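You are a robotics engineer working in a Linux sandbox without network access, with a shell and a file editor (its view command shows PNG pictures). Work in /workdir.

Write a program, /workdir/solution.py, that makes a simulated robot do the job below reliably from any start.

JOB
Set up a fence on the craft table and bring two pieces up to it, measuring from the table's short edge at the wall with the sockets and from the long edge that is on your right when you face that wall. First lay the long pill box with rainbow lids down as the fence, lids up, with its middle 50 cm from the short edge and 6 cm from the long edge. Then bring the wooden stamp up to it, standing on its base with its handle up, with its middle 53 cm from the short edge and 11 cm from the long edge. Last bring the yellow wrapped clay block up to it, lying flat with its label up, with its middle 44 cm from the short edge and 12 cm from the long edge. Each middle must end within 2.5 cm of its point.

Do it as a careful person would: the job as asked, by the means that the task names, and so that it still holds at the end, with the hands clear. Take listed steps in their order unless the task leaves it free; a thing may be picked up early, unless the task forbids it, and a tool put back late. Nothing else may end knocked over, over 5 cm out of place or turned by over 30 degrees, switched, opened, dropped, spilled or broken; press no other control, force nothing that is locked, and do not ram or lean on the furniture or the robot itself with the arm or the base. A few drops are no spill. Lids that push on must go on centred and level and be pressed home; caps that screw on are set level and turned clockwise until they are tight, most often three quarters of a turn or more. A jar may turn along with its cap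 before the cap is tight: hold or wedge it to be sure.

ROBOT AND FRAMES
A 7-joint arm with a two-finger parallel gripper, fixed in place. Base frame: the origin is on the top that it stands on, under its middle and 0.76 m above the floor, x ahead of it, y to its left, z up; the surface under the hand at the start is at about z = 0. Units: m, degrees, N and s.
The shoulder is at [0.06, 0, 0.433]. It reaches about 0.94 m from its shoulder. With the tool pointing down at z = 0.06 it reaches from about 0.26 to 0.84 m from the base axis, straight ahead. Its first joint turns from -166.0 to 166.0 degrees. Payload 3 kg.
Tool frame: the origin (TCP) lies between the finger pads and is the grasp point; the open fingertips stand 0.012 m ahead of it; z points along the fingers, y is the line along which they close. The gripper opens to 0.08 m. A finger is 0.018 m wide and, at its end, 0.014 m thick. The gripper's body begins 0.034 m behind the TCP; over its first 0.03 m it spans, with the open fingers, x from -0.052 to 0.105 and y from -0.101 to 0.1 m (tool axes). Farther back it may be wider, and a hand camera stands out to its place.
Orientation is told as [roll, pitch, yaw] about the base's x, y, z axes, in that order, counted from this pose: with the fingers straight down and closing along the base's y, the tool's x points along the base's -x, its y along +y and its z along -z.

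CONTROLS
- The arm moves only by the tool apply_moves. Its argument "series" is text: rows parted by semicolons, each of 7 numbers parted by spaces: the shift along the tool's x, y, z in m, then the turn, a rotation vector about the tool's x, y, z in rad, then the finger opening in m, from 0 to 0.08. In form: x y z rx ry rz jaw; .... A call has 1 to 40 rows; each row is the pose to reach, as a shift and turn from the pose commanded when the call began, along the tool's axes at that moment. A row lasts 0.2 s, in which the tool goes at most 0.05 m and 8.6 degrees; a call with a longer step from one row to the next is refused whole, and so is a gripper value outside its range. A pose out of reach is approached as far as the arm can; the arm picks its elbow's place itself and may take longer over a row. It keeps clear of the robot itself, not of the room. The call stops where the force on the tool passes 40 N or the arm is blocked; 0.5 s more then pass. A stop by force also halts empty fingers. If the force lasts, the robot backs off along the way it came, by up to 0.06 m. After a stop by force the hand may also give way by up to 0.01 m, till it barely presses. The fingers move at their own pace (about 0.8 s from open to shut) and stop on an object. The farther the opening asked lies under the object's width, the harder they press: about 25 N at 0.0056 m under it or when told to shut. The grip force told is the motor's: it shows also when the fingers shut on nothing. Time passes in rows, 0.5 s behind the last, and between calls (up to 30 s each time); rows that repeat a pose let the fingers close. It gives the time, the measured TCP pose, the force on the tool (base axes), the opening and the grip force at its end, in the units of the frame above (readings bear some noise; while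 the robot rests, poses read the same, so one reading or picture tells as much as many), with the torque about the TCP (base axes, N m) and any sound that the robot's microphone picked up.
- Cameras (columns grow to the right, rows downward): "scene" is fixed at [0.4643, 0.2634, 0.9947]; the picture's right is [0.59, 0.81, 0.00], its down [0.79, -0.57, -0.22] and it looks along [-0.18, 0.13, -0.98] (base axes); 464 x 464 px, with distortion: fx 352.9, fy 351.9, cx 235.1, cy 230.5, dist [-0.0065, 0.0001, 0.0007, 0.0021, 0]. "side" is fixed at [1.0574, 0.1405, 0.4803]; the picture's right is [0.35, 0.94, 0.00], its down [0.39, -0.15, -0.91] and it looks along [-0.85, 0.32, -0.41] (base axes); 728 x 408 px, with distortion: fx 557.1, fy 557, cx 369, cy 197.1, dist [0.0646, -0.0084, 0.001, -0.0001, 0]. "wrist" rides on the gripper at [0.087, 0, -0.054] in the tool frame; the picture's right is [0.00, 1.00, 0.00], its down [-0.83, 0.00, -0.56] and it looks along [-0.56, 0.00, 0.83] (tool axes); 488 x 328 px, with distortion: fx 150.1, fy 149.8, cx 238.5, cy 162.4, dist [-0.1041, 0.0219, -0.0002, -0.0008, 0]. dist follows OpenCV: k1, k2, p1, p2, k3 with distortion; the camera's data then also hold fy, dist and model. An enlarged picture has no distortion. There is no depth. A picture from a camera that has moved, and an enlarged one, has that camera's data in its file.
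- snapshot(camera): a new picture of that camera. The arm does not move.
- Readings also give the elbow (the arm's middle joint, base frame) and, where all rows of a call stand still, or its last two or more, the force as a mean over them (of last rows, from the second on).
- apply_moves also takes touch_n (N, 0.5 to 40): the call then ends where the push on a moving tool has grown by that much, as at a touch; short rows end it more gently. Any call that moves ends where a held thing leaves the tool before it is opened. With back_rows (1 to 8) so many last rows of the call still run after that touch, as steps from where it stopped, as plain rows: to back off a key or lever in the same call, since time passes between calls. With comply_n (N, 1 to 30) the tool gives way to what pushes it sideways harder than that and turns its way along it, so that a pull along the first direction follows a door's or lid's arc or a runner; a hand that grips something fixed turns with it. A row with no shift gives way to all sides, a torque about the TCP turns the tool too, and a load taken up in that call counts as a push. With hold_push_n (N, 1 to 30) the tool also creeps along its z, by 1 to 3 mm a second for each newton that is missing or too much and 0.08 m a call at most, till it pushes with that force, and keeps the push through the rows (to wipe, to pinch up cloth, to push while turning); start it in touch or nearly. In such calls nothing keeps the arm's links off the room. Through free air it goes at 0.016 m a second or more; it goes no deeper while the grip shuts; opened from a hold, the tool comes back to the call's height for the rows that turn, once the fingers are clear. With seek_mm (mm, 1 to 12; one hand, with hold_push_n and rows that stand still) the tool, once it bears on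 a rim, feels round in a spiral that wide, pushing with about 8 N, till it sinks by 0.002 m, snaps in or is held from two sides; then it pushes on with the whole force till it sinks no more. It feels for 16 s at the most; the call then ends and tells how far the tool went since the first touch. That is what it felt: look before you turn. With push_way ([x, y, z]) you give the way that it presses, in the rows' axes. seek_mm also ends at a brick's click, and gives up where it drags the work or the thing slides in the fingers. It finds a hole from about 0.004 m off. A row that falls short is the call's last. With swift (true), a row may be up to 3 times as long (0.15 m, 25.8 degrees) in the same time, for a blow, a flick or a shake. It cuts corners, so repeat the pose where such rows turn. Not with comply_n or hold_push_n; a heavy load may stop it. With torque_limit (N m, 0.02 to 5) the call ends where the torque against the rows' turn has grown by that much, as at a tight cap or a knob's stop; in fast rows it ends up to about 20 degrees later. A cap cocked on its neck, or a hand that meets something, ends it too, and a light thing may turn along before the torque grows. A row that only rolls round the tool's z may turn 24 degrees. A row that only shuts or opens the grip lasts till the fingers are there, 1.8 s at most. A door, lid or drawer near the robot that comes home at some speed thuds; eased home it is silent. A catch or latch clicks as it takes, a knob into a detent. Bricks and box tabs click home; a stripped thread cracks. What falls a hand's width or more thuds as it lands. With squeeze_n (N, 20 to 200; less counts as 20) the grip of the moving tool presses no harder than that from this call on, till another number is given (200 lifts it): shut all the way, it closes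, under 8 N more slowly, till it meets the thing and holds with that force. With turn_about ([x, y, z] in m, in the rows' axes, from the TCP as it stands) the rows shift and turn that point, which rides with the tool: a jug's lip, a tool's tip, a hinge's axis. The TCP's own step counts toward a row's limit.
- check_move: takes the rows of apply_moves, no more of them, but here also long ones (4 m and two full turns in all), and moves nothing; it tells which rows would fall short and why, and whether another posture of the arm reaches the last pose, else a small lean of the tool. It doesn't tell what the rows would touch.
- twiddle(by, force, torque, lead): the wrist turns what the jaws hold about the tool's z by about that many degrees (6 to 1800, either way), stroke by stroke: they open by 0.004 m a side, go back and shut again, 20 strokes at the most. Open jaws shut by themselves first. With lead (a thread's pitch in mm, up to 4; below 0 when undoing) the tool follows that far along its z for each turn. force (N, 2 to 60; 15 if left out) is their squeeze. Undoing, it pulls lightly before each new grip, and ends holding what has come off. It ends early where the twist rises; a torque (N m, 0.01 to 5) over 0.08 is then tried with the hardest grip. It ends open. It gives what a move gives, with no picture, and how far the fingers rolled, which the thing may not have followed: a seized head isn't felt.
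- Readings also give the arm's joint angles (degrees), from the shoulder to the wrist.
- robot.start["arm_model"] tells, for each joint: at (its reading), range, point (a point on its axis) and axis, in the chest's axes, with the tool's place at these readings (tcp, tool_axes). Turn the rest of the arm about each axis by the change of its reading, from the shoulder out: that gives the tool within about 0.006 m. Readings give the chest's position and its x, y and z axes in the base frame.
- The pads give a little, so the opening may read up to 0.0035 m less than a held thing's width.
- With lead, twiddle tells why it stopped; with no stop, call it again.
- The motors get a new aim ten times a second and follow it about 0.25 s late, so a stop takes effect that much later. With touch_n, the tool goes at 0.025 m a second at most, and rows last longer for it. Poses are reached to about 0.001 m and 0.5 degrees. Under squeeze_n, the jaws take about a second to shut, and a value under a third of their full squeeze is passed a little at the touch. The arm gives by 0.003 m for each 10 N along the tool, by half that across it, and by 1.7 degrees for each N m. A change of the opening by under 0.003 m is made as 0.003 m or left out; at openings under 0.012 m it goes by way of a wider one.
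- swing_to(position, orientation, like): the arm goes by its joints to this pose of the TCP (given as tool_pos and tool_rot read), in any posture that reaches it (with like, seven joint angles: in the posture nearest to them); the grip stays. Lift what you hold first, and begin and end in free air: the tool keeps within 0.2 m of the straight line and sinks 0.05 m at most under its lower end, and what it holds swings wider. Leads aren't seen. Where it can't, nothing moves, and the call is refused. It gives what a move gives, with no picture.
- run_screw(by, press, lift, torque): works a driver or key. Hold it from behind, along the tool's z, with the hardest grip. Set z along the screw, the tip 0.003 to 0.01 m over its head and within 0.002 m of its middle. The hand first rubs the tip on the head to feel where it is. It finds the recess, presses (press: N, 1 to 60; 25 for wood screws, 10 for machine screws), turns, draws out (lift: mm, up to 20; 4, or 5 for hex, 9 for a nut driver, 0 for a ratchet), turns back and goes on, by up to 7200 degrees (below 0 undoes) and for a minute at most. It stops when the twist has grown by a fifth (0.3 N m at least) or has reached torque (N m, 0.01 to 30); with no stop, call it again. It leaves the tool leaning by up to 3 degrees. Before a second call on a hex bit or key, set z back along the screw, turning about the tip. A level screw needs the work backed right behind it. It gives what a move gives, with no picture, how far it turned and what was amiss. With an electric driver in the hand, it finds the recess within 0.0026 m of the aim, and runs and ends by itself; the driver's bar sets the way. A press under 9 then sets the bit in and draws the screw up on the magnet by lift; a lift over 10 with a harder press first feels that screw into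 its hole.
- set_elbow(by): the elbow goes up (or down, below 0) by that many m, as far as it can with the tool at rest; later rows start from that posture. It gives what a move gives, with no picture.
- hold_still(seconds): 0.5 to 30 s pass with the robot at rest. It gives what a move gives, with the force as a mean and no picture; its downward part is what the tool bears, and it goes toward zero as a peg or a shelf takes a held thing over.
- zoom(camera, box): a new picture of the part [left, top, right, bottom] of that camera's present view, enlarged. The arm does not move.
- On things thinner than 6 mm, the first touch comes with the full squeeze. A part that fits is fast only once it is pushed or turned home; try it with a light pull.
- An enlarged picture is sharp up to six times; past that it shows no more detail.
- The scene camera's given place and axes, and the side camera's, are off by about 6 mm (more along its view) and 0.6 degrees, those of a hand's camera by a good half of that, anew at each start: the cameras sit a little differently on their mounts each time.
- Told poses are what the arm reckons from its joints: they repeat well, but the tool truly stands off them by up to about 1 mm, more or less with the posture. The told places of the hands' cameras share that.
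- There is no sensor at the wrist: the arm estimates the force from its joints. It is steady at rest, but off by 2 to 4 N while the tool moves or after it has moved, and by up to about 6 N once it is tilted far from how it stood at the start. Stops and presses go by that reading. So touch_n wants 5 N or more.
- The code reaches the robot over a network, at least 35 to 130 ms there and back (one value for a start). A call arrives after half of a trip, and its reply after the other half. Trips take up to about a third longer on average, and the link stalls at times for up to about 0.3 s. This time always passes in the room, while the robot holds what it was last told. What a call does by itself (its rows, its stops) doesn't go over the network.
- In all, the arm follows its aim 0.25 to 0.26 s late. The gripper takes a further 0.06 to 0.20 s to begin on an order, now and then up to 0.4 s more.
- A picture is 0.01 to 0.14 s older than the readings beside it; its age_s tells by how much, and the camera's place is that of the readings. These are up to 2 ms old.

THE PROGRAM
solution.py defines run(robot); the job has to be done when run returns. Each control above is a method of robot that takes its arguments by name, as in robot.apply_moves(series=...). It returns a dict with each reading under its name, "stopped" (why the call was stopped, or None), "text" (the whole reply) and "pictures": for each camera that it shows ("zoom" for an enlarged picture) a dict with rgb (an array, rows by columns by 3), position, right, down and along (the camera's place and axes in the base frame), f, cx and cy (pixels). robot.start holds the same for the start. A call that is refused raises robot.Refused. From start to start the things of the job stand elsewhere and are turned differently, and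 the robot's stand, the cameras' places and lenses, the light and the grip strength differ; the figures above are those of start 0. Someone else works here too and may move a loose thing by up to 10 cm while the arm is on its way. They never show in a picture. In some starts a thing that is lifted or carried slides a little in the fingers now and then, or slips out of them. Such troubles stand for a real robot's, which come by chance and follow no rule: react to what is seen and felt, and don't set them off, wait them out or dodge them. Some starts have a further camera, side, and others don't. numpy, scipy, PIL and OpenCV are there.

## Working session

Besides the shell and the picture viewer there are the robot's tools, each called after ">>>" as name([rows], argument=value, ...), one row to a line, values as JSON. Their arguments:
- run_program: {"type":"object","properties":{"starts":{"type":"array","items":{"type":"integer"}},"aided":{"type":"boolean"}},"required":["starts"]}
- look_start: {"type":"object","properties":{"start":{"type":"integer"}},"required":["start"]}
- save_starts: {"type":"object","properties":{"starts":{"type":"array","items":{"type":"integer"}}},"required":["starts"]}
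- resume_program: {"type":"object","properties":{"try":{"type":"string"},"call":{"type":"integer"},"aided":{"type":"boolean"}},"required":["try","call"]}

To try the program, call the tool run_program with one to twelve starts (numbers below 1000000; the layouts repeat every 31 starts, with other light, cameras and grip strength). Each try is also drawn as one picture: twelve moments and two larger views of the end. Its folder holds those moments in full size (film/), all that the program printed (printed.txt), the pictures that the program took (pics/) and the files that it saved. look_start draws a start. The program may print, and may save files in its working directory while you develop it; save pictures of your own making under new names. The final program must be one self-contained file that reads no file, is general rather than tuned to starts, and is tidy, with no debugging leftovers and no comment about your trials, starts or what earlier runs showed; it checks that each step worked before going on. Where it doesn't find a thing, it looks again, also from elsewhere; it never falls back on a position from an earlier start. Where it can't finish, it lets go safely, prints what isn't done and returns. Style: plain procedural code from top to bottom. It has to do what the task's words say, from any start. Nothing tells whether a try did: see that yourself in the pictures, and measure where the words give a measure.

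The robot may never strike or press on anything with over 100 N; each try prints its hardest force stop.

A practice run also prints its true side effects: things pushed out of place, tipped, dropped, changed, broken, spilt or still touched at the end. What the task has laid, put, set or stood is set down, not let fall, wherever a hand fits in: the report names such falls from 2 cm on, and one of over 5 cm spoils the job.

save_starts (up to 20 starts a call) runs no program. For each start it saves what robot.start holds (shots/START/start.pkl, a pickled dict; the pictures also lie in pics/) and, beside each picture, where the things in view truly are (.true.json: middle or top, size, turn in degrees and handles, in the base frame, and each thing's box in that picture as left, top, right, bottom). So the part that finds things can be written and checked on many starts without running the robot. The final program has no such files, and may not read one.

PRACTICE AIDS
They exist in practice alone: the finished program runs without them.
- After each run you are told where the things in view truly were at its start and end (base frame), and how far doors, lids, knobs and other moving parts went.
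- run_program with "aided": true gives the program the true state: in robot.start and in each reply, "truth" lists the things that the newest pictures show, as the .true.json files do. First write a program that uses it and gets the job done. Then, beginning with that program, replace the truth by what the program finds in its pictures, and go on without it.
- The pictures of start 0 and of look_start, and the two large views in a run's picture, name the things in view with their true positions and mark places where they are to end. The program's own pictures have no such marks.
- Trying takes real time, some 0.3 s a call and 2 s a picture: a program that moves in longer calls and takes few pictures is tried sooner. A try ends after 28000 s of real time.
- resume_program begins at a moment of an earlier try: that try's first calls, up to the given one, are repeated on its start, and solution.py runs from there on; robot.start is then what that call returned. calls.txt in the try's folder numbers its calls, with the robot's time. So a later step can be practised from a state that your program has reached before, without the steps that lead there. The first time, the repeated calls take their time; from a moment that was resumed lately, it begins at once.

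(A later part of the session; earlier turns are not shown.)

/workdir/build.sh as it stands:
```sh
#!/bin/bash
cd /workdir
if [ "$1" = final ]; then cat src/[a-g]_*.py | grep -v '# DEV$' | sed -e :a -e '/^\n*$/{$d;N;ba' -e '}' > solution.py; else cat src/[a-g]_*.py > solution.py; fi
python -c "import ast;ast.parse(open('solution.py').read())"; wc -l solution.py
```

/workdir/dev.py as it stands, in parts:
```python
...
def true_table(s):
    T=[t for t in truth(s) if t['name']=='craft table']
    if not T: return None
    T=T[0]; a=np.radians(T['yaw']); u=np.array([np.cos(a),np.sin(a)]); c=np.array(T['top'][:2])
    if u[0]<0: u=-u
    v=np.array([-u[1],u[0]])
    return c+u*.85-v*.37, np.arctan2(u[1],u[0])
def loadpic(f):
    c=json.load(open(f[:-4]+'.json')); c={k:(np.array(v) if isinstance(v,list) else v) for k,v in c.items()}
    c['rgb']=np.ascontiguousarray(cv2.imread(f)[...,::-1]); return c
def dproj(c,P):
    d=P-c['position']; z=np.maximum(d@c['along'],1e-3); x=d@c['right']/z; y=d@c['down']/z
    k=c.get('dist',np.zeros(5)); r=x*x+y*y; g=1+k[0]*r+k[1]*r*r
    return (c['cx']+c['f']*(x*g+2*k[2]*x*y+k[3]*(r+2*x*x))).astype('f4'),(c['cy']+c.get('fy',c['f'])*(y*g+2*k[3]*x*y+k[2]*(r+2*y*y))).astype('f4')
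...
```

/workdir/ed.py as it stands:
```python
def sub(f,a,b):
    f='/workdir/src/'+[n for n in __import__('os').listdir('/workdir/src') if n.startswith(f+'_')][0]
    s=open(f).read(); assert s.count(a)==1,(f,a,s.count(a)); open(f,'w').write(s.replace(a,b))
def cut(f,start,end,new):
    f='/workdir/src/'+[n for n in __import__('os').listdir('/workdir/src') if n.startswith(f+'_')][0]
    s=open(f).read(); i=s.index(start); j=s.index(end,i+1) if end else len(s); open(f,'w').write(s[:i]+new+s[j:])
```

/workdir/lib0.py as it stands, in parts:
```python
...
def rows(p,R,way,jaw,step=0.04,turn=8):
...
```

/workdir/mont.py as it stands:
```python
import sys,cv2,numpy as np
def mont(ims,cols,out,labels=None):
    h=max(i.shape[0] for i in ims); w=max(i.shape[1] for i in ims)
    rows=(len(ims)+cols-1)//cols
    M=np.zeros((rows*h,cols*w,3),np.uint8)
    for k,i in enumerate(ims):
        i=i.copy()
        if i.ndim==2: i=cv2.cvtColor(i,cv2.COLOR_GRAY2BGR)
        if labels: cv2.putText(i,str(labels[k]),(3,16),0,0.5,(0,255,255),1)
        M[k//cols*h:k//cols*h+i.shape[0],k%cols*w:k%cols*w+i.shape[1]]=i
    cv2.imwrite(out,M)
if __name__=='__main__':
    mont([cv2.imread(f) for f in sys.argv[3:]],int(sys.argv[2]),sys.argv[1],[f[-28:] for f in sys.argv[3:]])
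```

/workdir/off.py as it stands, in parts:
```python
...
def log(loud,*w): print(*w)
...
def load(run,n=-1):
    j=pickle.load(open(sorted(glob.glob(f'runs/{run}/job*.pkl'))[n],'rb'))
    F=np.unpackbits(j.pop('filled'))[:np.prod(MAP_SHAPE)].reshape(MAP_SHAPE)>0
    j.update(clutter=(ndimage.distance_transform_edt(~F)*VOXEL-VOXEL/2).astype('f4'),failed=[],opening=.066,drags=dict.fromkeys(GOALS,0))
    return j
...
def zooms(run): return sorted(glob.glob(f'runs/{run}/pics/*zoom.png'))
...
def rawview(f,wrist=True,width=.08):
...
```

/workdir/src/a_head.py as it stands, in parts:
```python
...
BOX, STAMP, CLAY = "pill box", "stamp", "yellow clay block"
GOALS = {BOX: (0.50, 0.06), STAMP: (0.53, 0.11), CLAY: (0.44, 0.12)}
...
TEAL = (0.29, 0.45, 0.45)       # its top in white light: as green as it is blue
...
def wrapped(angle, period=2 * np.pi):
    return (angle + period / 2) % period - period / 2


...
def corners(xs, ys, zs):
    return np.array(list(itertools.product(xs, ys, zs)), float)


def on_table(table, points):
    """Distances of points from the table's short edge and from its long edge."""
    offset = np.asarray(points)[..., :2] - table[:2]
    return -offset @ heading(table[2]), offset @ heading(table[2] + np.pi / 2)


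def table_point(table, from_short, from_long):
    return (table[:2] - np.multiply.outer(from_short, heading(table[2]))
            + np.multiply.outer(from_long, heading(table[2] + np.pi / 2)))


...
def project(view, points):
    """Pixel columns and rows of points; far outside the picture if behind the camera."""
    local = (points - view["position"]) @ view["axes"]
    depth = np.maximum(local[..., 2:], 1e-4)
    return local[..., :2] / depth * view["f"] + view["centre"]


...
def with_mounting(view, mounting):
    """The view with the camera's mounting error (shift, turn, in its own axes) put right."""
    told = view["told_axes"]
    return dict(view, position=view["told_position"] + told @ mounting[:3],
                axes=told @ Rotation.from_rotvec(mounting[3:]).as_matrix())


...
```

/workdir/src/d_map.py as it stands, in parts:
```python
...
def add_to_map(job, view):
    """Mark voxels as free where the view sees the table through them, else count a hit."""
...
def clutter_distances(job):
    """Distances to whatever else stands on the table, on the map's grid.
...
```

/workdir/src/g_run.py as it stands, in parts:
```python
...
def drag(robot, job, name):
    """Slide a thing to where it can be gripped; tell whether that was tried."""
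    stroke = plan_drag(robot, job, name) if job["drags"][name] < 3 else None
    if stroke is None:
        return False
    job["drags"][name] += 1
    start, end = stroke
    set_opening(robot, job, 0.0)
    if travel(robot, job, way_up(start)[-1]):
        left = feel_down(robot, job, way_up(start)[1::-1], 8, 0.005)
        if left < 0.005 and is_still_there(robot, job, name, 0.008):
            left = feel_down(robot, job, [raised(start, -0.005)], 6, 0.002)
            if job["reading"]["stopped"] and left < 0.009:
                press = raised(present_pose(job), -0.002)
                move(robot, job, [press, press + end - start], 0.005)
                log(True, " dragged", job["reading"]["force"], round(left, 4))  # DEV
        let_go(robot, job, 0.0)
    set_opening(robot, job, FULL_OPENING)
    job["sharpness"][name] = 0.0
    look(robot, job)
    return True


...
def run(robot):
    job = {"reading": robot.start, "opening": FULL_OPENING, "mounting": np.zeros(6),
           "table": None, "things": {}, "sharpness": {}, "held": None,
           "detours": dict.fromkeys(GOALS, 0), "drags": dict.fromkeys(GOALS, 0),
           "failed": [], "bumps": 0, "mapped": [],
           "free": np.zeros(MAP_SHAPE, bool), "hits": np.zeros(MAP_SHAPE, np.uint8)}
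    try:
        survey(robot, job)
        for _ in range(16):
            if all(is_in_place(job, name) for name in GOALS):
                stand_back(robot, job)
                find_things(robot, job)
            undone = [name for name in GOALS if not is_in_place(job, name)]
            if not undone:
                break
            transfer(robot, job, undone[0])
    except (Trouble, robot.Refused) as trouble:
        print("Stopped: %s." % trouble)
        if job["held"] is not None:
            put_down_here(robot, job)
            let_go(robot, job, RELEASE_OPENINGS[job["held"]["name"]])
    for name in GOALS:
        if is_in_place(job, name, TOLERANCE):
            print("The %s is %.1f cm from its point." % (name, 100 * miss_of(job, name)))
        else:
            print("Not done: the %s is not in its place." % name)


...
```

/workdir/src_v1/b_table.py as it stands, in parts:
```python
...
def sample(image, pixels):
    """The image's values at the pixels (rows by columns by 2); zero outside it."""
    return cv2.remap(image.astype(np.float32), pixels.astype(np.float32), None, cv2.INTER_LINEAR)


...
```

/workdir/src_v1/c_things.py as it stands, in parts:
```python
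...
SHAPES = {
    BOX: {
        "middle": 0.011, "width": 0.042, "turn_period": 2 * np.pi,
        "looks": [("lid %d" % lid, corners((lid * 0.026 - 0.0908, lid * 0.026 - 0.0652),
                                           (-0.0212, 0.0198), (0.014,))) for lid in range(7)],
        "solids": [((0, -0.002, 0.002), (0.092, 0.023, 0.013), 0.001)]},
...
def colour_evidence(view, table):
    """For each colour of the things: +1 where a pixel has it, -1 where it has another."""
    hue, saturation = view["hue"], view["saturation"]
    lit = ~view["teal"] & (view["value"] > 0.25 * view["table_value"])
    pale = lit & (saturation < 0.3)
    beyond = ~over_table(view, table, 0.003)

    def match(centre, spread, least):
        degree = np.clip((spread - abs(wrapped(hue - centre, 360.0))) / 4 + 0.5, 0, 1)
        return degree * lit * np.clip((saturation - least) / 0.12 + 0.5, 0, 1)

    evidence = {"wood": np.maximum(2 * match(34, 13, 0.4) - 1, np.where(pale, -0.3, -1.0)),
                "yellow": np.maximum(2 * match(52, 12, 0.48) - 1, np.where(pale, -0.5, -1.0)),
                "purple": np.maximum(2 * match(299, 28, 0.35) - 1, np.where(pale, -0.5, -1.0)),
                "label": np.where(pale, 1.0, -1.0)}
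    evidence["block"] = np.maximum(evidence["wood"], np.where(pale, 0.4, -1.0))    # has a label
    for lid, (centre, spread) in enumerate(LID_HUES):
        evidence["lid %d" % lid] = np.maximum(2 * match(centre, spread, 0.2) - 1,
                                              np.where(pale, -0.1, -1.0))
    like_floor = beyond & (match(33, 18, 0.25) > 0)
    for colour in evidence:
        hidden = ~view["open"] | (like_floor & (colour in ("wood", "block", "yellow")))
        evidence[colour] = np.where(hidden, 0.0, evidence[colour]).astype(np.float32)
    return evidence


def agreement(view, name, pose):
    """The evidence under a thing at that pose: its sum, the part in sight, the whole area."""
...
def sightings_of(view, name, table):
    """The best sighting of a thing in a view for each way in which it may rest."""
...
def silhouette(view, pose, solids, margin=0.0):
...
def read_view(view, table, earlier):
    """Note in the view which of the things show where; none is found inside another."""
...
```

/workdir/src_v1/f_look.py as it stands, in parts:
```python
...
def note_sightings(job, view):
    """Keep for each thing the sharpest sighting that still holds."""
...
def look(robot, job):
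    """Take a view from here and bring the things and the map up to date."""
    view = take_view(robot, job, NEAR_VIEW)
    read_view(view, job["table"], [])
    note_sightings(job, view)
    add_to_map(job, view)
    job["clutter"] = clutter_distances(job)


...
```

```bash
cd /workdir && cat > q4.py <<'E'
from off import *
import os
np.set_printoptions(linewidth=200,suppress=True)
R={}
for s in sorted(map(int,os.listdir('shots'))):
    T=true_table(s)
    if T is None: continue
    T=np.r_[T[0],T[1]]
    uv=corners(np.arange(.25,1.0,.01),np.arange(.02,.25,.01),(0,)); P=np.c_[table_point(T,uv[:,0],uv[:,1]),np.zeros(len(uv))]
    for cam in ('wrist','scene'):
        c=loadpic(f'shots/{s}/pics/000_{cam}.png'); x,y=dproj(c,P); H,W=c['rgb'].shape[:2]
        ok=(x>0)&(x<W-1)&(y>0)&(y<H-1)&((P-c['position'])@c['along']>.05)
        px=cv2.GaussianBlur(c['rgb'],(0,0),1)[y[ok].astype(int),x[ok].astype(int)].astype(float)
        if len(px)<100: continue
        g=px[:,1]/(px[:,0]+1)>1.08
        if g.sum()<100: print(s,cam,'few',g.sum(),len(px),np.median(px,0)); continue
        m=np.median(px[g],0); R[s,cam]=(m[0]/m[1],m[2]/m[1],m[1],*np.percentile(px[g,2]/px[g,1],[5,95]),*np.percentile(px[g,0]/px[g,1],[5,95]))
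for cam in ('wrist','scene'):
    K=sorted([k for k in R if k[1]==cam],key=lambda k:R[k][1]); print(cam,len(K))
    for k in K[:7]+K[len(K)//2:len(K)//2+2]+K[-5:]: print(k[0],np.round(R[k],2))
    A=np.array([R[k] for k in K]); print('slope',np.polyfit(np.log(A[:,1]),np.log(A[:,0]),1),'G',A[:,2].min(),A[:,2].max(), 'dark',[k[0] for k in sorted(K,key=lambda k:R[k][2])[:4]],'bright',[k[0] for k in sorted(K,key=lambda k:-R[k][2])[:4]],'R/G max',A[:,0].max(),A[:,0].min())
E
python q4.py
```

```text
wrist 72
50 [  0.84   0.85 149.     0.79   0.87   0.82   0.88]
174 [ 0.65  0.89 95.    0.78  0.96  0.5   0.78]
8 [  0.69   0.91 117.     0.88   1.     0.6    0.84]
9 [  0.63   0.92 114.     0.84   0.95   0.58   0.68]
112 [  0.66   0.92 143.     0.88   0.95   0.64   0.71]
15 [ 0.55  0.92 93.    0.77  0.98  0.42  0.76]
137 [  0.61   0.93 112.     0.86   0.98   0.57   0.63]
135 [  0.7    0.97 155.     0.93   0.99   0.68   0.74]
14 [  0.67   0.98 121.     0.87   1.02   0.62   0.81]
11 [  0.56   1.04 100.     0.92   1.08   0.33   0.65]
193 [  0.54   1.04 116.     1.     1.07   0.49   0.6 ]
197 [  0.54   1.04 116.     0.98   1.07   0.48   0.57]
157 [  0.59   1.05 118.     0.97   1.09   0.54   0.62]
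81 [  0.58   1.06 106.     0.98   1.08   0.53   0.63]
slope [-1.1748033  -0.51644852] G 74.5 187.0 dark [3, 7, 190, 166] bright [192, 139, 135, 18] R/G max 0.8389261744966443 0.49
scene 72
15 [  0.7    0.89 125.     0.82   0.93   0.4    0.76]
139 [  0.69   0.91 144.     0.87   0.96   0.57   0.71]
50 [  0.68   0.92 144.     0.86   0.98   0.65   0.7 ]
137 [  0.61   0.92 105.     0.86   1.     0.34   0.64]
172 [ 0.57  0.93 95.    0.85  0.96  0.34  0.63]
201 [  0.68   0.93 115.     0.89   0.99   0.38   0.74]
126 [  0.66   0.93 121.     0.85   0.99   0.46   0.69]
187 [  0.66   0.98 122.     0.94   1.02   0.61   0.7 ]
166 [  0.64   0.98 128.     0.95   1.04   0.39   0.69]
3 [  0.57   1.03 108.5    1.     1.43   0.38   0.77]
168 [ 0.51  1.03 92.    0.98  1.08  0.37  0.6 ]
6 [  0.65   1.03 144.     0.99   1.07   0.49   0.68]
189 [ 0.54  1.04 95.    0.97  1.11  0.29  0.61]
138 [  0.63   1.05 182.     1.01   1.08   0.57   0.65]
slope [-1.14086234 -0.48844654] G 90.0 188.0 dark [132, 168, 160, 7] bright [129, 138, 135, 156] R/G max 0.7279411764705882 0.5108695652173914
```

```bash
cd /workdir && grep -n "def with_colours" -A16 src/a_head.py && cat > q5.py <<'E'
import os; os.environ['OMP_NUM_THREADS']='1'
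import off
from off import *
np.set_printoptions(linewidth=200,suppress=True)
old=off.with_colours
def make(p):
    def wc(view):
        smooth = cv2.GaussianBlur(view["rgb"].astype(np.float32) / 255, (0, 0), 0.7)
        red, green, blue = cv2.split(smooth)
        tealish = view["open"] & (green > 0.1) & (green > 1.08 * red) & (green ** 2 > 1.2 * red * blue) & (abs(blue/(green+1e-6)-.97)<.28)
        red, green, blue = np.median(smooth[tealish], axis=0) if tealish.sum() > 500 else TEAL
        gains = np.float32([(blue / green)**p, 1.0, green / blue])
        smooth *= gains
        hue, saturation, value = cv2.split(cv2.cvtColor(smooth, cv2.COLOR_RGB2HSV))
        table_saturation = 1 - gains[0] * red / green
        teal = (view["open"] & (hue > 152) & (hue < 194) & (saturation > 0.55 * table_saturation) & (value > 0.06))
        return dict(view, smooth=smooth, hue=hue, saturation=saturation, value=value, teal=teal, table_value=green, cast=blue/green)
    return wc
V={'old':old,'.5':make(.5),'1':make(1.)}
seen=set(); rows=[]
for run in sorted(glob.glob('runs/*'))[::-1]:
    run=run[5:]; s=int(run.split('start')[1])
    if s in seen or not glob.glob(f'runs/{run}/job01.pkl') or int(run[:3])<13: continue
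    seen.add(s); j=pickle.load(open(f'runs/{run}/job01.pkl','rb')); Z=[f for f in zooms(run)[:11] if json.load(open(f[:-4]+'.json'))['position'][2]<.7]
    out={}
    for k,wc in V.items():
        off.with_colours=wc; F={n:[] for n in GOALS}; H={STAMP:[],CLAY:[]}; te=[]; cast=[]
        for f in Z:
            v=with_mounting(rawview(f),j['mounting']); v['evidence']=colour_evidence(v,j['table']); cast.append(v.get('cast',1))
            uv=corners(np.arange(.3,.9,.01),np.arange(.02,.2,.01),(0,)); px=project(v,np.c_[table_point(j['table'],uv[:,0],uv[:,1]),uv[:,2]])[None]
            o=sample(v['open'],px)>.99; te+=list(sample(v['teal'],px)[o])
            for n in GOALS:
                if n in j['things']:
                    t,i,a=agreement(v,n,j['things'][n])
                    if i>.9*a and a>150:
                        F[n].append(t/i)
                        if n in H:
                            m=silhouette(v,j['things'][n],SHAPES[n]['solids'][-1:],-.003)&(v['saturation']>.5)&(v['hue']<80)
                            if m.sum()>10: H[n].append(np.median(v['hue'][m]))
        out[k]=[np.mean(te)]+[np.median(F[n]) if F[n] else np.nan for n in GOALS]+[np.median(H[n]) if H[n] else np.nan for n in H]
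    rows.append((np.median(cast),s,out))
rows.sort(key=lambda r:r[0])
for c,s,o in rows[:4]+rows[-2:]: print(s,round(float(c),2),*[k+str(np.round(o[k],2)) for k in o])
for k in V:
    A=np.array([r[2][k] for r in rows]); print(k,len(A),'mean',np.nanmean(A,0).round(2),'min',np.nanmin(A,0).round(2),'max',np.nanmax(A,0).round(2),'sd',np.nanstd(A,0).round(2))
E
time python q5.py
```

```text
247:def with_colours(view):
248-    """The view with its colour cast taken out, and with the table's teal marked."""
249-    smooth = cv2.GaussianBlur(view["rgb"].astype(np.float32) / 255, (0, 0), 0.7)
250-    hue, saturation, value = cv2.split(cv2.cvtColor(smooth, cv2.COLOR_RGB2HSV))
251-    tealish = view["open"] & (abs(hue - 175) < 35) & (saturation > 0.16) & (value > 0.1)
252-    red, green, blue = np.median(smooth[tealish], axis=0) if tealish.sum() > 500 else TEAL
253-    gains = np.float32([np.sqrt(blue / green), 1.0, green / blue])
254-    smooth *= gains
255-    hue, saturation, value = cv2.split(cv2.cvtColor(smooth, cv2.COLOR_RGB2HSV))
256-    table_saturation = 1 - gains[0] * red / green
257-    teal = (view["open"] & (hue > 152) & (hue < 194) & (saturation > 0.55 * table_saturation)
258-            & (value > 0.06))
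259-    return dict(view, smooth=smooth, hue=hue, saturation=saturation, value=value, teal=teal,
260-                table_value=green)
261-
262-
263-def scene_view(robot):
50 0.86 old[ 0.49  0.61  0.71  0.13 29.26 40.03] .5[ 0.86  0.65  0.15  0.44 30.66 41.25] 1[ 0.91  0.59  0.1   0.69 34.53 45.45]
9 0.93 old[ 0.93  0.75  0.64  0.58 36.78 49.11] .5[ 0.93  0.75  0.64  0.58 36.86 49.24] 1[ 0.93  0.74  0.57  0.56 39.34 51.56]
49 0.93 old[ 0.95  0.81  0.69  0.71 34.07 48.7 ] .5[ 0.95  0.81  0.68  0.71 34.08 48.78] 1[ 0.95  0.81  0.62  0.68 36.06 50.98]
8 0.94 old[ 0.9   0.76  0.71  0.52 32.23 45.01] .5[ 0.9   0.76  0.71  0.52 32.25 45.  ] 1[ 0.9   0.77  0.68  0.5  33.69 47.18]
33 1.05 old[ 0.96  0.68  0.66  0.62 34.17 49.34] .5[ 0.96  0.68  0.66  0.62 34.18 49.34] 1[ 0.96  0.7   0.67  0.64 33.22 47.43]
44 1.07 old[ 0.89  0.62  0.68  0.56 38.05 53.11] .5[ 0.89  0.62  0.67  0.56 38.15 53.1 ] 1[ 0.89  0.64  0.71  0.6  36.28 50.96]
old 36 mean [ 0.93  0.73  0.59  0.58 35.23 48.48] min [ 0.49  0.61 -0.31  0.13 29.26 40.03] max [ 1.    0.81  0.82  0.71 39.52 53.11] sd [0.09 0.04 0.26 0.1  2.15 2.23]
.5 36 mean [ 0.94  0.73  0.58  0.59 35.3  48.57] min [ 0.85  0.62 -0.31  0.38 30.66 41.25] max [ 1.    0.81  0.82  0.71 39.62 53.1 ] sd [0.04 0.04 0.27 0.07 2.07 2.12]
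1 36 mean [ 0.94  0.73  0.56  0.59 35.84 49.05] min [ 0.85  0.59 -0.32  0.37 31.67 45.32] max [ 1.    0.81  0.83  0.71 40.54 53.25] sd [0.04 0.05 0.27 0.07 2.25 2.05]
real	1m55.429s
user	1m48.858s
sys	0m7.244s
```

```bash
cd /workdir && python - <<'E'
from ed import *
sub('a','''    hue, saturation, value = cv2.split(cv2.cvtColor(smooth, cv2.COLOR_RGB2HSV))
    tealish = view["open"] & (abs(hue - 175) < 35) & (saturation > 0.16) & (value > 0.1)
''','''    red, green, blue = cv2.split(smooth)
    # Warm or cold light trades red against blue, but hardly changes their product.
    tealish = (view["open"] & (green > 0.1) & (green > 1.08 * red)
               & (green ** 2 > 1.2 * red * blue) & (abs(blue - 0.95 * green) < 0.27 * green))
''')
sub('a','np.sqrt(blue / green), 1.0','(blue / green) ** 0.8, 1.0')
sub('c','match(34, 13, 0.4)','match(34.5, 13, 0.4)')
sub('c','match(52, 12, 0.48)','match(51.5, 12, 0.48)')
E
cat > q6.py <<'E'
from off import *
run='022_start50'; j=load(run,1); Z=zooms(run)
true=np.r_[0.356,0.134,0.039,np.radians(45),0]
for f in Z[2:]:
    v=with_mounting(rawview(f,width=.07),j['mounting']); read_view(v,j['table'],[])
    S=sightings_of(v,STAMP,j['table'])
    if S: print(f[-12:-9],'true %d'%agreement(v,STAMP,true)[0],*['| %.3f %.3f'%on_table(j['table'],s['pose'])+' %4.0f %2.0f px %d'%(np.degrees(wrapped(s['pose'][3]-j['table'][2],np.pi)),np.degrees(s['pose'][4]),s['pixels']) for s in S])
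E
python q6.py
```

```text
007 true 1550 | 0.741 0.033   78  0 px 1787 | 0.758 0.010   51 90 px 1485
028 true 199 | 0.746 0.038   68 90 px 383
035 true 1279 | 0.746 0.023    1  0 px 1306 | 0.768 0.022    3 90 px 1025
040 true 543 | 0.739 0.035   70  0 px 615 | 0.753 0.015   59 90 px 606
075 true 1532 | 0.751 0.022   -4  0 px 1750 | 0.752 0.008   68 90 px 1092
082 true 1669 | 0.748 0.020   -0  0 px 1759 | 0.726 0.022    5 90 px 1240
084 true 1554 | 0.748 0.020   -0  0 px 1738 | 0.723 0.020    7 90 px 1428
089 true 1205 | 0.748 0.020   -1  0 px 1256 | 0.726 0.022    4 90 px 763
096 true 1031 | 0.748 0.021    2  0 px 1084
104 true 1814 | 0.748 0.024    0  0 px 1883 | 0.768 0.025   -0 90 px 1271
111 true 1423 | 0.746 0.021    1  0 px 1552 | 1.119 0.267   86 90 px 746
117 true 1570 | 0.748 0.021    1  0 px 1596 | 0.739 0.017  -62 90 px 1029
120 true 1249 | 0.748 0.019   -0  0 px 1355 | 0.725 0.018   -3 90 px 1360
124 true 1173 | 0.748 0.020   -1  0 px 1192
131 true 1527 | 0.747 0.021    1  0 px 1668 | 0.744 0.017   82 90 px 1106
137 true 1740 | 0.747 0.025   -1  0 px 1820 | 0.750 0.013  -71 90 px 1390
144 true 1504 | 0.746 0.020   -0  0 px 1663 | 0.744 0.019   82 90 px 1076
151 true 1737 | 0.747 0.024    1  0 px 1812 | 0.750 0.013  -72 90 px 1377
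157 true 1523 | 0.747 0.020   -0  0 px 1667 | 0.744 0.017   82 90 px 1087
164 true 1743 | 0.747 0.024   -1  0 px 1808 | 0.751 0.013  -73 90 px 1369
171 true 1487 | 0.747 0.020    0  0 px 1651 | 0.745 0.016   85 90 px 1056
177 true 1763 | 0.747 0.025   -0  0 px 1841 | 0.748 0.012  -69 90 px 1426
184 true 1484 | 0.746 0.021    1  0 px 1626 | 0.745 0.020   88 90 px 1020
190 true 1775 | 0.747 0.025    1  0 px 1848 | 0.748 0.012  -67 90 px 1428
```

```bash
cd /workdir && python - <<'E'
from ed import *
sub('f','''    read_view(view, job["table"], [])
    note_sightings(job, view)
    add_to_map(job, view)
    job["clutter"] = clutter_distances(job)
''','''    read_view(view, job["table"], job["recent"])
    job["recent"] = [*job["recent"][-3:], view]
    note_sightings(job, view)
    add_to_map(job, view)
    job["clutter"] = clutter_distances(job)


def look_afresh(robot, job, name):
    """Look after the hand has been at a thing, when older views of it no longer count."""
    job["sharpness"][name], job["recent"] = 0.0, []
    look(robot, job)
''')
sub('g','''    job["sharpness"][name] = 0.0
    look(robot, job)
    return True''','''    look_afresh(robot, job, name)
    return True''')
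sub('g','''    job["sharpness"][name] = 0.0
    look(robot, job)
    find_things''','''    look_afresh(robot, job, name)
    find_things''')
sub('g','"failed": [], "bumps": 0, "mapped": [],','"failed": [], "bumps": 0, "mapped": [], "recent": [],')
E
./build.sh final; python lint.py; ./build.sh
cat > ev.py <<'E'
import sys,re,glob,numpy as np
from dev import true_table
print(open(glob.glob('runs/022_start50/printed.txt')[0]).read()[:200]); print(glob.glob('runs/022_start50/*'))
E
python ev.py
```

```text
1504 solution.py
unused ['run']
used before def []
undefined set()
long []
1527 solution.py
pill b F c10 from 0.724 0.372 off-0.070 pit-8 yaw -179>-180 op 0.074 to 0.500 0.056 lift 0.025 3
 close stamp z 0.100 fit 0.85 sight 0.89 [  4.    0.    0.  -70.8   0. ]
The stamp is not under the fin
['runs/022_start50/job07.pkl', 'runs/022_start50/log.txt', 'runs/022_start50/job16.pkl', 'runs/022_start50/film', 'runs/022_start50/job02.pkl', 'runs/022_start50/job04.pkl', 'runs/022_start50/calls.txt', 'runs/022_start50/solution.py', 'runs/022_start50/job06.pkl', 'runs/022_start50/job15.pkl', 'runs/022_start50/job01.pkl', 'runs/022_start50/job11.pkl', 'runs/022_start50/job14.pkl', 'runs/022_start50/printed.txt', 'runs/022_start50/job12.pkl', 'runs/022_start50/job08.pkl', 'runs/022_start50/job09.pkl', 'runs/022_start50/job03.pkl', 'runs/022_start50/pics', 'runs/022_start50/job13.pkl', 'runs/022_start50/job10.pkl', 'runs/022_start50/job17.pkl', 'runs/022_start50/film.png', 'runs/022_start50/job05.pkl']
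```

>>> run_program(starts=[50,174,81,139,190,192])

```text
start 50: the program ran to its end; ended at 172 s after 110 calls; force stops 0; side effects: none; picture: runs/026_start50/film.png
truly, at the start (base frame, m): pill box middle [0.127, 0.398, 0.011], turned 45.0 degrees; craft table top [0.042, 0.311, 0.0], turned 45.0 degrees; rubber stamp middle [0.356, 0.134, 0.039], turned 135.0 degrees; wrapped clay block middle [0.571, 0.48, 0.008], turned 163.0 degrees
truly, at the end (base frame, m): pill box middle [0.51, 0.336, 0.011], turned 45.0 degrees; craft table top [0.042, 0.311, 0.0], turned 45.0 degrees; rubber stamp middle [0.452, 0.346, 0.039], turned 44.0 degrees; wrapped clay block middle [0.503, 0.427, 0.008], turned -150.0 degrees; tuesday lid middle [0.474, 0.298, 0.024], turned to -0.0 degrees (shut 0.0, open 125.0); wednesday lid middle [0.492, 0.317, 0.024], turned to -0.0 degrees (shut 0.0, open 125.0); monday lid middle [0.455, 0.28, 0.024], turned to -0.0 degrees (shut 0.0, open 125.0); thursday lid middle [0.51, 0.335, 0.024], turned to -0.0 degrees (shut 0.0, open 125.0); friday lid middle [0.529, 0.354, 0.024], turned to -0.0 degrees (shut 0.0, open 125.0); saturday lid middle [0.547, 0.372, 0.024], turned to -0.0 degrees (shut 0.0, open 125.0); sunday lid middle [0.566, 0.39, 0.024], turned to -0.0 degrees (shut 0.0, open 125.0); glass eye middle [0.286, 0.516, 0.006], turned 85.0 degrees; glass eye middle [0.25, 0.486, 0.006], turned 45.0 degrees; glass eye middle [0.229, 0.494, 0.006], turned 125.0 degrees; glass eye middle [0.264, 0.536, 0.006], turned 165.0 degrees; finished eye tray middle [0.237, 0.527, 0.005], turned 45.0 degrees
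truly, parts that move: sunday lid turns from 0 (shut) to 125 (open) degrees: -0 at the start, -0 to -0 on the way, -0 at the end; saturday lid turns from 0 (shut) to 125 (open) degrees: -0 at the start, -0 to -0 on the way, -0 at the end; friday lid turns from 0 (shut) to 125 (open) degrees: -0 at the start, -0 to -0 on the way, -0 at the end; thursday lid turns from 0 (shut) to 125 (open) degrees: -0 at the start, -0 to -0 on the way, -0 at the end; wednesday lid turns from 0 (shut) to 125 (open) degrees: -0 at the start, -0 to -0 on the way, -0 at the end; tuesday lid turns from 0 (shut) to 125 (open) degrees: -0 at the start, -0 to -0 on the way, -0 at the end; mixer switch turns from -12 (shut) to 12 (open) degrees: -12 at the start, -12 to -12 on the way, -12 at the end; mixer cup slides from 0 (shut) to 4 (open) mm: -0 at the start, -0 to -0 on the way, -0 at the end
pill b F c9 from 0.725 0.372 off-0.070 pit0 yaw 180>-180 op 0.074 to 0.500 0.056 lift 0.025 3
 move short [-0.048 -0.023  0.     0.005  0.005] stopped in row 15: the held thing left the tool; the command [36.2, 32.5, 4.9, 137.6, -15.3, 10.7, 10.1]
 carried False 0.0 [0.4   0.327 0.085 0.791 0.005]
The stamp did not stay in the fingers all the way.
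 after stamp [0.6245 0.1385] [114.   0.] t 103.5
The pill box is 0.4 cm from its point.
The stamp is 0.7 cm from its point.
The yellow clay block is 0.6 cm from its point.

start 174: the program ran to its end; ended at 145 s after 93 calls; force stops 0; side effects: none; picture: runs/026_start174/film.png
truly, at the start (base frame, m): pill box middle [0.127, 0.398, 0.011], turned 45.0 degrees; craft table top [0.042, 0.311, 0.0], turned 45.0 degrees; rubber stamp middle [0.356, 0.134, 0.039], turned 135.0 degrees; wrapped clay block middle [0.571, 0.48, 0.008], turned 163.0 degrees; thursday lid middle [0.127, 0.397, 0.024], turned to -0.0 degrees (shut 0.0, open 125.0); wednesday lid middle [0.109, 0.379, 0.024], turned to -0.0 degrees (shut 0.0, open 125.0); friday lid middle [0.146, 0.416, 0.024], turned to -0.0 degrees (shut 0.0, open 125.0); tuesday lid middle [0.091, 0.361, 0.024], turned to -0.0 degrees (shut 0.0, open 125.0); saturday lid middle [0.164, 0.434, 0.024], turned to -0.0 degrees (shut 0.0, open 125.0); monday lid middle [0.072, 0.342, 0.024], turned to -0.0 degrees (shut 0.0, open 125.0); sunday lid middle [0.183, 0.453, 0.024], turned to -0.0 degrees (shut 0.0, open 125.0); wrapped clay block middle [0.079, 0.262, 0.008], turned 45.0 degrees; glass eye middle [0.229, 0.494, 0.006], turned 125.0 degrees; glass eye middle [0.212, 0.526, 0.006], turned -155.0 degrees; glass eye middle [0.25, 0.486, 0.006], turned 45.0 degrees; glass eye middle [0.201, 0.546, 0.006], turned -75.0 degrees
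truly, at the end (base frame, m): pill box middle [0.509, 0.333, 0.011], turned 46.0 degrees; craft table top [0.042, 0.311, 0.0], turned 45.0 degrees; rubber stamp middle [0.448, 0.35, 0.039], turned 46.0 degrees; wrapped clay block middle [0.503, 0.425, 0.008], turned -150.0 degrees; tuesday lid middle [0.473, 0.295, 0.024], turned to -0.0 degrees (shut 0.0, open 125.0); wednesday lid middle [0.491, 0.314, 0.024], turned to -0.0 degrees (shut 0.0, open 125.0); monday lid middle [0.455, 0.277, 0.024], turned to -0.0 degrees (shut 0.0, open 125.0); thursday lid middle [0.509, 0.333, 0.024], turned to -0.0 degrees (shut 0.0, open 125.0); friday lid middle [0.527, 0.351, 0.024], turned to -0.0 degrees (shut 0.0, open 125.0); saturday lid middle [0.546, 0.37, 0.024], turned to -0.0 degrees (shut 0.0, open 125.0); sunday lid middle [0.564, 0.388, 0.024], turned to -0.0 degrees (shut 0.0, open 125.0); glass eye middle [0.286, 0.516, 0.006], turned 85.0 degrees; glass eye middle [0.25, 0.486, 0.006], turned 45.0 degrees; glass eye middle [0.229, 0.494, 0.006], turned 125.0 degrees; glass eye middle [0.264, 0.536, 0.006], turned 165.0 degrees; finished eye tray middle [0.237, 0.527, 0.005], turned 45.0 degrees
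truly, parts that move: thursday lid turns from 0 (shut) to 125 (open) degrees: -0 at the start, -0 to -0 on the way, -0 at the end; wednesday lid turns from 0 (shut) to 125 (open) degrees: -0 at the start, -0 to -0 on the way, -0 at the end; friday lid turns from 0 (shut) to 125 (open) degrees: -0 at the start, -0 to -0 on the way, -0 at the end; tuesday lid turns from 0 (shut) to 125 (open) degrees: -0 at the start, -0 to -0 on the way, -0 at the end; saturday lid turns from 0 (shut) to 125 (open) degrees: -0 at the start, -0 to -0 on the way, -0 at the end; monday lid turns from 0 (shut) to 125 (open) degrees: -0 at the start, -0 to -0 on the way, -0 at the end; sunday lid turns from 0 (shut) to 125 (open) degrees: -0 at the start, -0 to -0 on the way, -0 at the end; mixer switch turns from -12 (shut) to 12 (open) degrees: -12 at the start, -12 to -12 on the way, -12 at the end
The pill box is 0.4 cm from its point.
The stamp is 0.3 cm from its point.
The yellow clay block is 0.4 cm from its point.

start 81: the program ran to its end; ended at 145 s after 93 calls; force stops 0; side effects: none; picture: runs/026_start81/film.png
truly, at the start (base frame, m): pill box middle [0.127, 0.398, 0.011], turned 45.0 degrees; craft table top [0.042, 0.311, 0.0], turned 45.0 degrees; rubber stamp middle [0.356, 0.134, 0.039], turned 135.0 degrees; wrapped clay block middle [0.571, 0.48, 0.008], turned 163.0 degrees
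truly, at the end (base frame, m): pill box middle [0.508, 0.334, 0.011], turned 45.0 degrees; craft table top [0.042, 0.311, 0.0], turned 45.0 degrees; rubber stamp middle [0.448, 0.351, 0.039], turned 46.0 degrees; wrapped clay block middle [0.503, 0.425, 0.008], turned -150.0 degrees; tuesday lid middle [0.472, 0.296, 0.024], turned to -0.0 degrees (shut 0.0, open 125.0); wednesday lid middle [0.49, 0.315, 0.024], turned to -0.0 degrees (shut 0.0, open 125.0); monday lid middle [0.453, 0.278, 0.024], turned to -0.0 degrees (shut 0.0, open 125.0); thursday lid middle [0.509, 0.333, 0.024], turned to -0.0 degrees (shut 0.0, open 125.0); friday lid middle [0.527, 0.351, 0.024], turned to -0.0 degrees (shut 0.0, open 125.0); saturday lid middle [0.546, 0.37, 0.024], turned to -0.0 degrees (shut 0.0, open 125.0); sunday lid middle [0.564, 0.388, 0.024], turned to -0.0 degrees (shut 0.0, open 125.0); glass eye middle [0.286, 0.516, 0.006], turned 85.0 degrees; glass eye middle [0.25, 0.486, 0.006], turned 45.0 degrees; glass eye middle [0.229, 0.494, 0.006], turned 125.0 degrees; glass eye middle [0.264, 0.536, 0.006], turned 165.0 degrees; finished eye tray middle [0.237, 0.527, 0.005], turned 45.0 degrees
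truly, parts that move: sunday lid turns from 0 (shut) to 125 (open) degrees: -0 at the start, -0 to -0 on the way, -0 at the end; saturday lid turns from 0 (shut) to 125 (open) degrees: -0 at the start, -0 to -0 on the way, -0 at the end; friday lid turns from 0 (shut) to 125 (open) degrees: -0 at the start, -0 to -0 on the way, -0 at the end; thursday lid turns from 0 (shut) to 125 (open) degrees: -0 at the start, -0 to -0 on the way, -0 at the end; wednesday lid turns from 0 (shut) to 125 (open) degrees: -0 at the start, -0 to -0 on the way, -0 at the end; tuesday lid turns from 0 (shut) to 125 (open) degrees: -0 at the start, -0 to -0 on the way, -0 at the end; mixer switch turns from -12 (shut) to 12 (open) degrees: -12 at the start, -12 to -12 on the way, -12 at the end; mixer cup slides from 0 (shut) to 4 (open) mm: -0 at the start, -0 to -0 on the way, -0 at the end
pill b F c9 from 0.724 0.370 off0.070 pit0 yaw 0>0 op 0.074 to 0.500 0.056 lift 0.025 3
The pill box is 0.3 cm from its point.
The stamp is 0.2 cm from its point.
The yellow clay block is 0.4 cm from its point.

start 139: the program ran to its end; ended at 180 s after 114 calls; force stops 0; side effects: none; picture: runs/026_start139/film.png
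truly, at the start (base frame, m): pill box middle [0.281, 0.279, 0.011], turned 45.0 degrees; craft table top [0.042, 0.311, 0.0], turned 45.0 degrees; rubber stamp middle [0.581, 0.626, 0.039], turned 135.0 degrees; wrapped clay block middle [0.52, 0.573, 0.008], turned -40.0 degrees; friday lid middle [0.3, 0.297, 0.024], turned to -0.0 degrees (shut 0.0, open 125.0); saturday lid middle [0.318, 0.315, 0.024], turned to -0.0 degrees (shut 0.0, open 125.0); thursday lid middle [0.281, 0.279, 0.024], turned to -0.0 degrees (shut 0.0, open 125.0); sunday lid middle [0.337, 0.334, 0.024], turned to -0.0 degrees (shut 0.0, open 125.0); wednesday lid middle [0.263, 0.26, 0.024], turned to -0.0 degrees (shut 0.0, open 125.0); tuesday lid middle [0.245, 0.242, 0.024], turned to -0.0 degrees (shut 0.0, open 125.0); monday lid middle [0.226, 0.223, 0.024], turned to -0.0 degrees (shut 0.0, open 125.0)
truly, at the end (base frame, m): pill box middle [0.511, 0.336, 0.011], turned 45.0 degrees; craft table top [0.042, 0.311, 0.0], turned 45.0 degrees; rubber stamp middle [0.449, 0.35, 0.039], turned 48.0 degrees; wrapped clay block middle [0.503, 0.427, 0.008], turned -59.0 degrees; tuesday lid middle [0.474, 0.299, 0.024], turned to -0.0 degrees (shut 0.0, open 125.0); monday lid middle [0.456, 0.281, 0.024], turned to -0.0 degrees (shut 0.0, open 125.0); wednesday lid middle [0.493, 0.317, 0.024], turned to -0.0 degrees (shut 0.0, open 125.0); thursday lid middle [0.511, 0.336, 0.024], turned to -0.0 degrees (shut 0.0, open 125.0); friday lid middle [0.53, 0.354, 0.024], turned to -0.0 degrees (shut 0.0, open 125.0); saturday lid middle [0.548, 0.372, 0.024], turned to -0.0 degrees (shut 0.0, open 125.0); sunday lid middle [0.567, 0.39, 0.024], turned to -0.0 degrees (shut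 0.0, open 125.0); glass eye middle [0.286, 0.516, 0.006], turned 85.0 degrees; glass eye middle [0.25, 0.486, 0.006], turned 45.0 degrees; wrapped clay block middle [0.177, 0.361, 0.008], turned 45.0 degrees; glass eye middle [0.229, 0.494, 0.006], turned 125.0 degrees; glass eye middle [0.264, 0.536, 0.006], turned 165.0 degrees
truly, parts that move: friday lid turns from 0 (shut) to 125 (open) degrees: -0 at the start, -0 to -0 on the way, -0 at the end; saturday lid turns from 0 (shut) to 125 (open) degrees: -0 at the start, -0 to -0 on the way, -0 at the end; thursday lid turns from 0 (shut) to 125 (open) degrees: -0 at the start, -0 to -0 on the way, -0 at the end; sunday lid turns from 0 (shut) to 125 (open) degrees: -0 at the start, -0 to -0 on the way, -0 at the end; wednesday lid turns from 0 (shut) to 125 (open) degrees: -0 at the start, -0 to -0 on the way, -0 at the end; tuesday lid turns from 0 (shut) to 125 (open) degrees: -0 at the start, -0 to -0 on the way, -0 at the end; monday lid turns from 0 (shut) to 125 (open) degrees: -0 at the start, -0 to -0 on the way, -0 at the end; mixer switch turns from -12 (shut) to 12 (open) degrees: -12 at the start, -12 to -12 on the way, -12 at the end
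 untwisted [41.5, -0.7, 12.1, 144.8, 0.2, 35.7, -46.0] None
 close yellow z 0.056 fit -1.00 sight 1.00 [ 51. -47.   0.   0.   0.]
The yellow clay block is not under the fingers.
The yellow clay block is no longer where it was.
 after yellow [0.4105 0.2294] [95.  0.] t 140.0
The pill box is 0.4 cm from its point.
The stamp is 0.1 cm from its point.
The yellow clay block is 0.5 cm from its point.

start 190: the program ran to its end; ended at 159 s after 93 calls; force stops 0; side effects: none; picture: runs/026_start190/film.png
truly, at the start (base frame, m): pill box middle [0.257, 0.447, 0.011], turned 45.0 degrees; craft table top [-0.028, 0.311, 0.0], turned 45.0 degrees; rubber stamp middle [0.331, 0.233, 0.039], turned 135.0 degrees; wrapped clay block middle [0.435, 0.582, 0.008], turned -138.0 degrees; clay offcut middle [0.057, 0.573, 0.002], turned 65.0 degrees; glass eye middle [0.13, 0.546, 0.006], turned -75.0 degrees; wrapped clay block middle [0.045, 0.38, 0.008], turned 45.0 degrees; clay offcut middle [0.06, 0.603, 0.002], turned 135.0 degrees; glass eye middle [0.141, 0.526, 0.006], turned -155.0 degrees; glass eye middle [0.158, 0.494, 0.006], turned 125.0 degrees; glass eye middle [0.146, 0.57, 0.006], turned -35.0 degrees; glass eye middle [0.167, 0.544, 0.006], turned -115.0 degrees; finished eye tray middle [0.166, 0.527, 0.005], turned 45.0 degrees; glass eye middle [0.179, 0.486, 0.006], turned 45.0 degrees; thirty second key middle [0.037, 0.74, 0.075], slid to -0.0 (shut 0.0, open 0.002); glass eye middle [0.193, 0.536, 0.006], turned 165.0 degrees
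truly, at the end (base frame, m): pill box middle [0.438, 0.334, 0.011], turned 45.0 degrees; craft table top [-0.028, 0.311, 0.0], turned 45.0 degrees; rubber stamp middle [0.377, 0.35, 0.039], turned -136.0 degrees; wrapped clay block middle [0.434, 0.423, 0.008], turned 120.0 degrees; tuesday lid middle [0.402, 0.297, 0.024], turned to -0.0 degrees (shut 0.0, open 125.0); wednesday lid middle [0.421, 0.315, 0.024], turned to -0.0 degrees (shut 0.0, open 125.0); monday lid middle [0.384, 0.279, 0.024], turned to -0.0 degrees (shut 0.0, open 125.0); thursday lid middle [0.439, 0.334, 0.024], turned to -0.0 degrees (shut 0.0, open 125.0); friday lid middle [0.457, 0.352, 0.024], turned to -0.0 degrees (shut 0.0, open 125.0); saturday lid middle [0.476, 0.371, 0.024], turned to -0.0 degrees (shut 0.0, open 125.0); sunday lid middle [0.494, 0.389, 0.024], turned to -0.0 degrees (shut 0.0, open 125.0); glass eye middle [0.215, 0.516, 0.006], turned 85.0 degrees; glass eye middle [0.179, 0.486, 0.006], turned 45.0 degrees; glass eye middle [0.158, 0.494, 0.006], turned 125.0 degrees; glass eye middle [0.193, 0.536, 0.006], turned 165.0 degrees; finished eye tray middle [0.166, 0.527, 0.005], turned 45.0 degrees
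truly, parts that move: thirty second key slides from 0 (shut) to 2 (open) mm: -0 at the start, -0 to -0 on the way, -0 at the end; monday lid turns from 0 (shut) to 125 (open) degrees: -0 at the start, -0 to -0 on the way, -0 at the end; wednesday lid turns from 0 (shut) to 125 (open) degrees: -0 at the start, -0 to -0 on the way, -0 at the end; thursday lid turns from 0 (shut) to 125 (open) degrees: -0 at the start, -0 to -0 on the way, -0 at the end; tuesday lid turns from 0 (shut) to 125 (open) degrees: -0 at the start, -0 to -0 on the way, -0 at the end; friday lid turns from 0 (shut) to 125 (open) degrees: -0 at the start, -0 to -0 on the way, -0 at the end; saturday lid turns from 0 (shut) to 125 (open) degrees: -0 at the start, -0 to -0 on the way, -0 at the end; sunday lid turns from 0 (shut) to 125 (open) degrees: -0 at the start, -0 to -0 on the way, -0 at the end
 close pill b z 0.015 fit 0.79 sight 0.66 [-1.  -3.5  0.   1.8  0. ]
The pill box is 0.3 cm from its point.
The stamp is 0.4 cm from its point.
The yellow clay block is 0.3 cm from its point.

start 192: the program ran to its end; ended at 154 s after 82 calls; force stops 0; side effects: none; picture: runs/026_start192/film.png
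truly, at the start (base frame, m): pill box middle [0.429, -0.313, 0.011], turned -45.0 degrees; craft table top [0.276, -0.007, 0.0], turned -45.0 degrees; rubber stamp middle [0.504, -0.617, 0.039], turned 45.0 degrees; wrapped clay block middle [0.633, -0.589, 0.008], turned -36.0 degrees; monday lid middle [0.373, -0.259, 0.024], turned to -0.0 degrees (shut 0.0, open 125.0); tuesday lid middle [0.392, -0.277, 0.024], turned to -0.0 degrees (shut 0.0, open 125.0); glass eye middle [0.458, -0.194, 0.006], turned 35.0 degrees; glass eye middle [0.451, -0.214, 0.006], turned -45.0 degrees; wednesday lid middle [0.41, -0.295, 0.024], turned to -0.0 degrees (shut 0.0, open 125.0); glass eye middle [0.491, -0.176, 0.006], turned 115.0 degrees; finished eye tray middle [0.492, -0.201, 0.005], turned -45.0 degrees; glass eye middle [0.48, -0.25, 0.006], turned -5.0 degrees; glass eye middle [0.501, -0.228, 0.006], turned 75.0 degrees; glass eye middle [0.508, -0.202, 0.006], turned 155.0 degrees; thursday lid middle [0.429, -0.314, 0.024], turned to -0.0 degrees (shut 0.0, open 125.0); glass eye middle [0.511, -0.166, 0.006], turned -165.0 degrees
truly, at the end (base frame, m): pill box middle [0.301, -0.474, 0.011], turned -44.0 degrees; rubber stamp middle [0.314, -0.414, 0.039], turned 135.0 degrees; wrapped clay block middle [0.628, -0.668, 0.008], turned -35.0 degrees; mixer switch middle [0.656, -0.499, 0.021], turned to -12.0 degrees (shut -12.0, open 12.0); mixer cup middle [0.704, -0.456, 0.063], slid to -0.0 (shut 0.0, open 0.004); wrapped clay block middle [0.688, -0.635, 0.308], turned -131.0 degrees; polish mixer middle [0.695, -0.465, 0.027], turned -45.0 degrees; wrapped clay block middle [0.782, -0.633, 0.308], turned -127.0 degrees; bead jar middle [0.608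, -0.735, 0.331], turned -45.0 degrees; polish mixer cord middle [0.841, -0.544, 0.023]; bottom right findings cabinet drawer middle [0.838, -0.538, 0.325], slid to 0.0 (shut 0.0, open 0.125); polish mixer plug middle [0.897, -0.585, 0.13], turned -135.0 degrees; sunday lid middle [0.356, -0.529, 0.024], turned to -0.0 degrees (shut 0.0, open 125.0); dryer fan middle [0.811, -0.32, 0.11], turned to -0.0 degrees (shut 0.0, open 360.0); middle right findings cabinet drawer middle [0.838, -0.538, 0.389], slid to 0.0 (shut 0.0, open 0.125); saturday lid middle [0.337, -0.511, 0.024], turned to -0.0 degrees (shut 0.0, open 125.0)
truly, parts that move: monday lid turns from 0 (shut) to 125 (open) degrees: -0 at the start, -0 to -0 on the way, -0 at the end; tuesday lid turns from 0 (shut) to 125 (open) degrees: -0 at the start, -0 to -0 on the way, -0 at the end; wednesday lid turns from 0 (shut) to 125 (open) degrees: -0 at the start, -0 to -0 on the way, -0 at the end; thursday lid turns from 0 (shut) to 125 (open) degrees: -0 at the start, -0 to -0 on the way, -0 at the end; dial turns from 0 (shut) to 355 (open) degrees: 0 at the start, 0 to 0 on the way, 0 at the end; friday lid turns from 0 (shut) to 125 (open) degrees: -0 at the start, -0 to -0 on the way, -0 at the end; saturday lid turns from 0 (shut) to 125 (open) degrees: -0 at the start, -0 to -0 on the way, -0 at the end; sunday lid turns from 0 (shut) to 125 (open) degrees: -0 at the start, -0 to -0 on the way, -0 at the end
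yellow clay block NO PLAN
 travel False [ 0.61 -0.54  0.2  -2.1   0.  ] [-72.1, 19.7, 12.1, 139.5, -11.3, 21.3, -94.9]
 travel False [ 0.62 -0.58  0.2  -0.8  -0.25] [-72.1, 19.7, 12.1, 139.5, -11.3, 21.3, -94.9]
 travel False [ 0.58 -0.56  0.2   0.6   0.  ] [-72.1, 19.7, 12.1, 139.5, -11.3, 21.3, -94.9]
 travel False [ 0.62 -0.58  0.2   2.2   0.2 ] [-72.1, 19.7, 12.1, 139.5, -11.3, 21.3, -94.9]
yellow clay block NO PLAN
drag c16 yellow [0.188 0.202] [0.252 0.138] [149.  30.]
 close yellow z 0.070 fit 0.00 sight 0.00 [-28.  32.   0.   0.   0.]
The yellow clay block is no longer where it was.
yellow clay block NO PLAN
Stopped: no safe way was found to move the yellow clay block.
The pill box is 0.3 cm from its point.
The stamp is 0.3 cm from its point.
Not done: the yellow clay block is not in its place.
```

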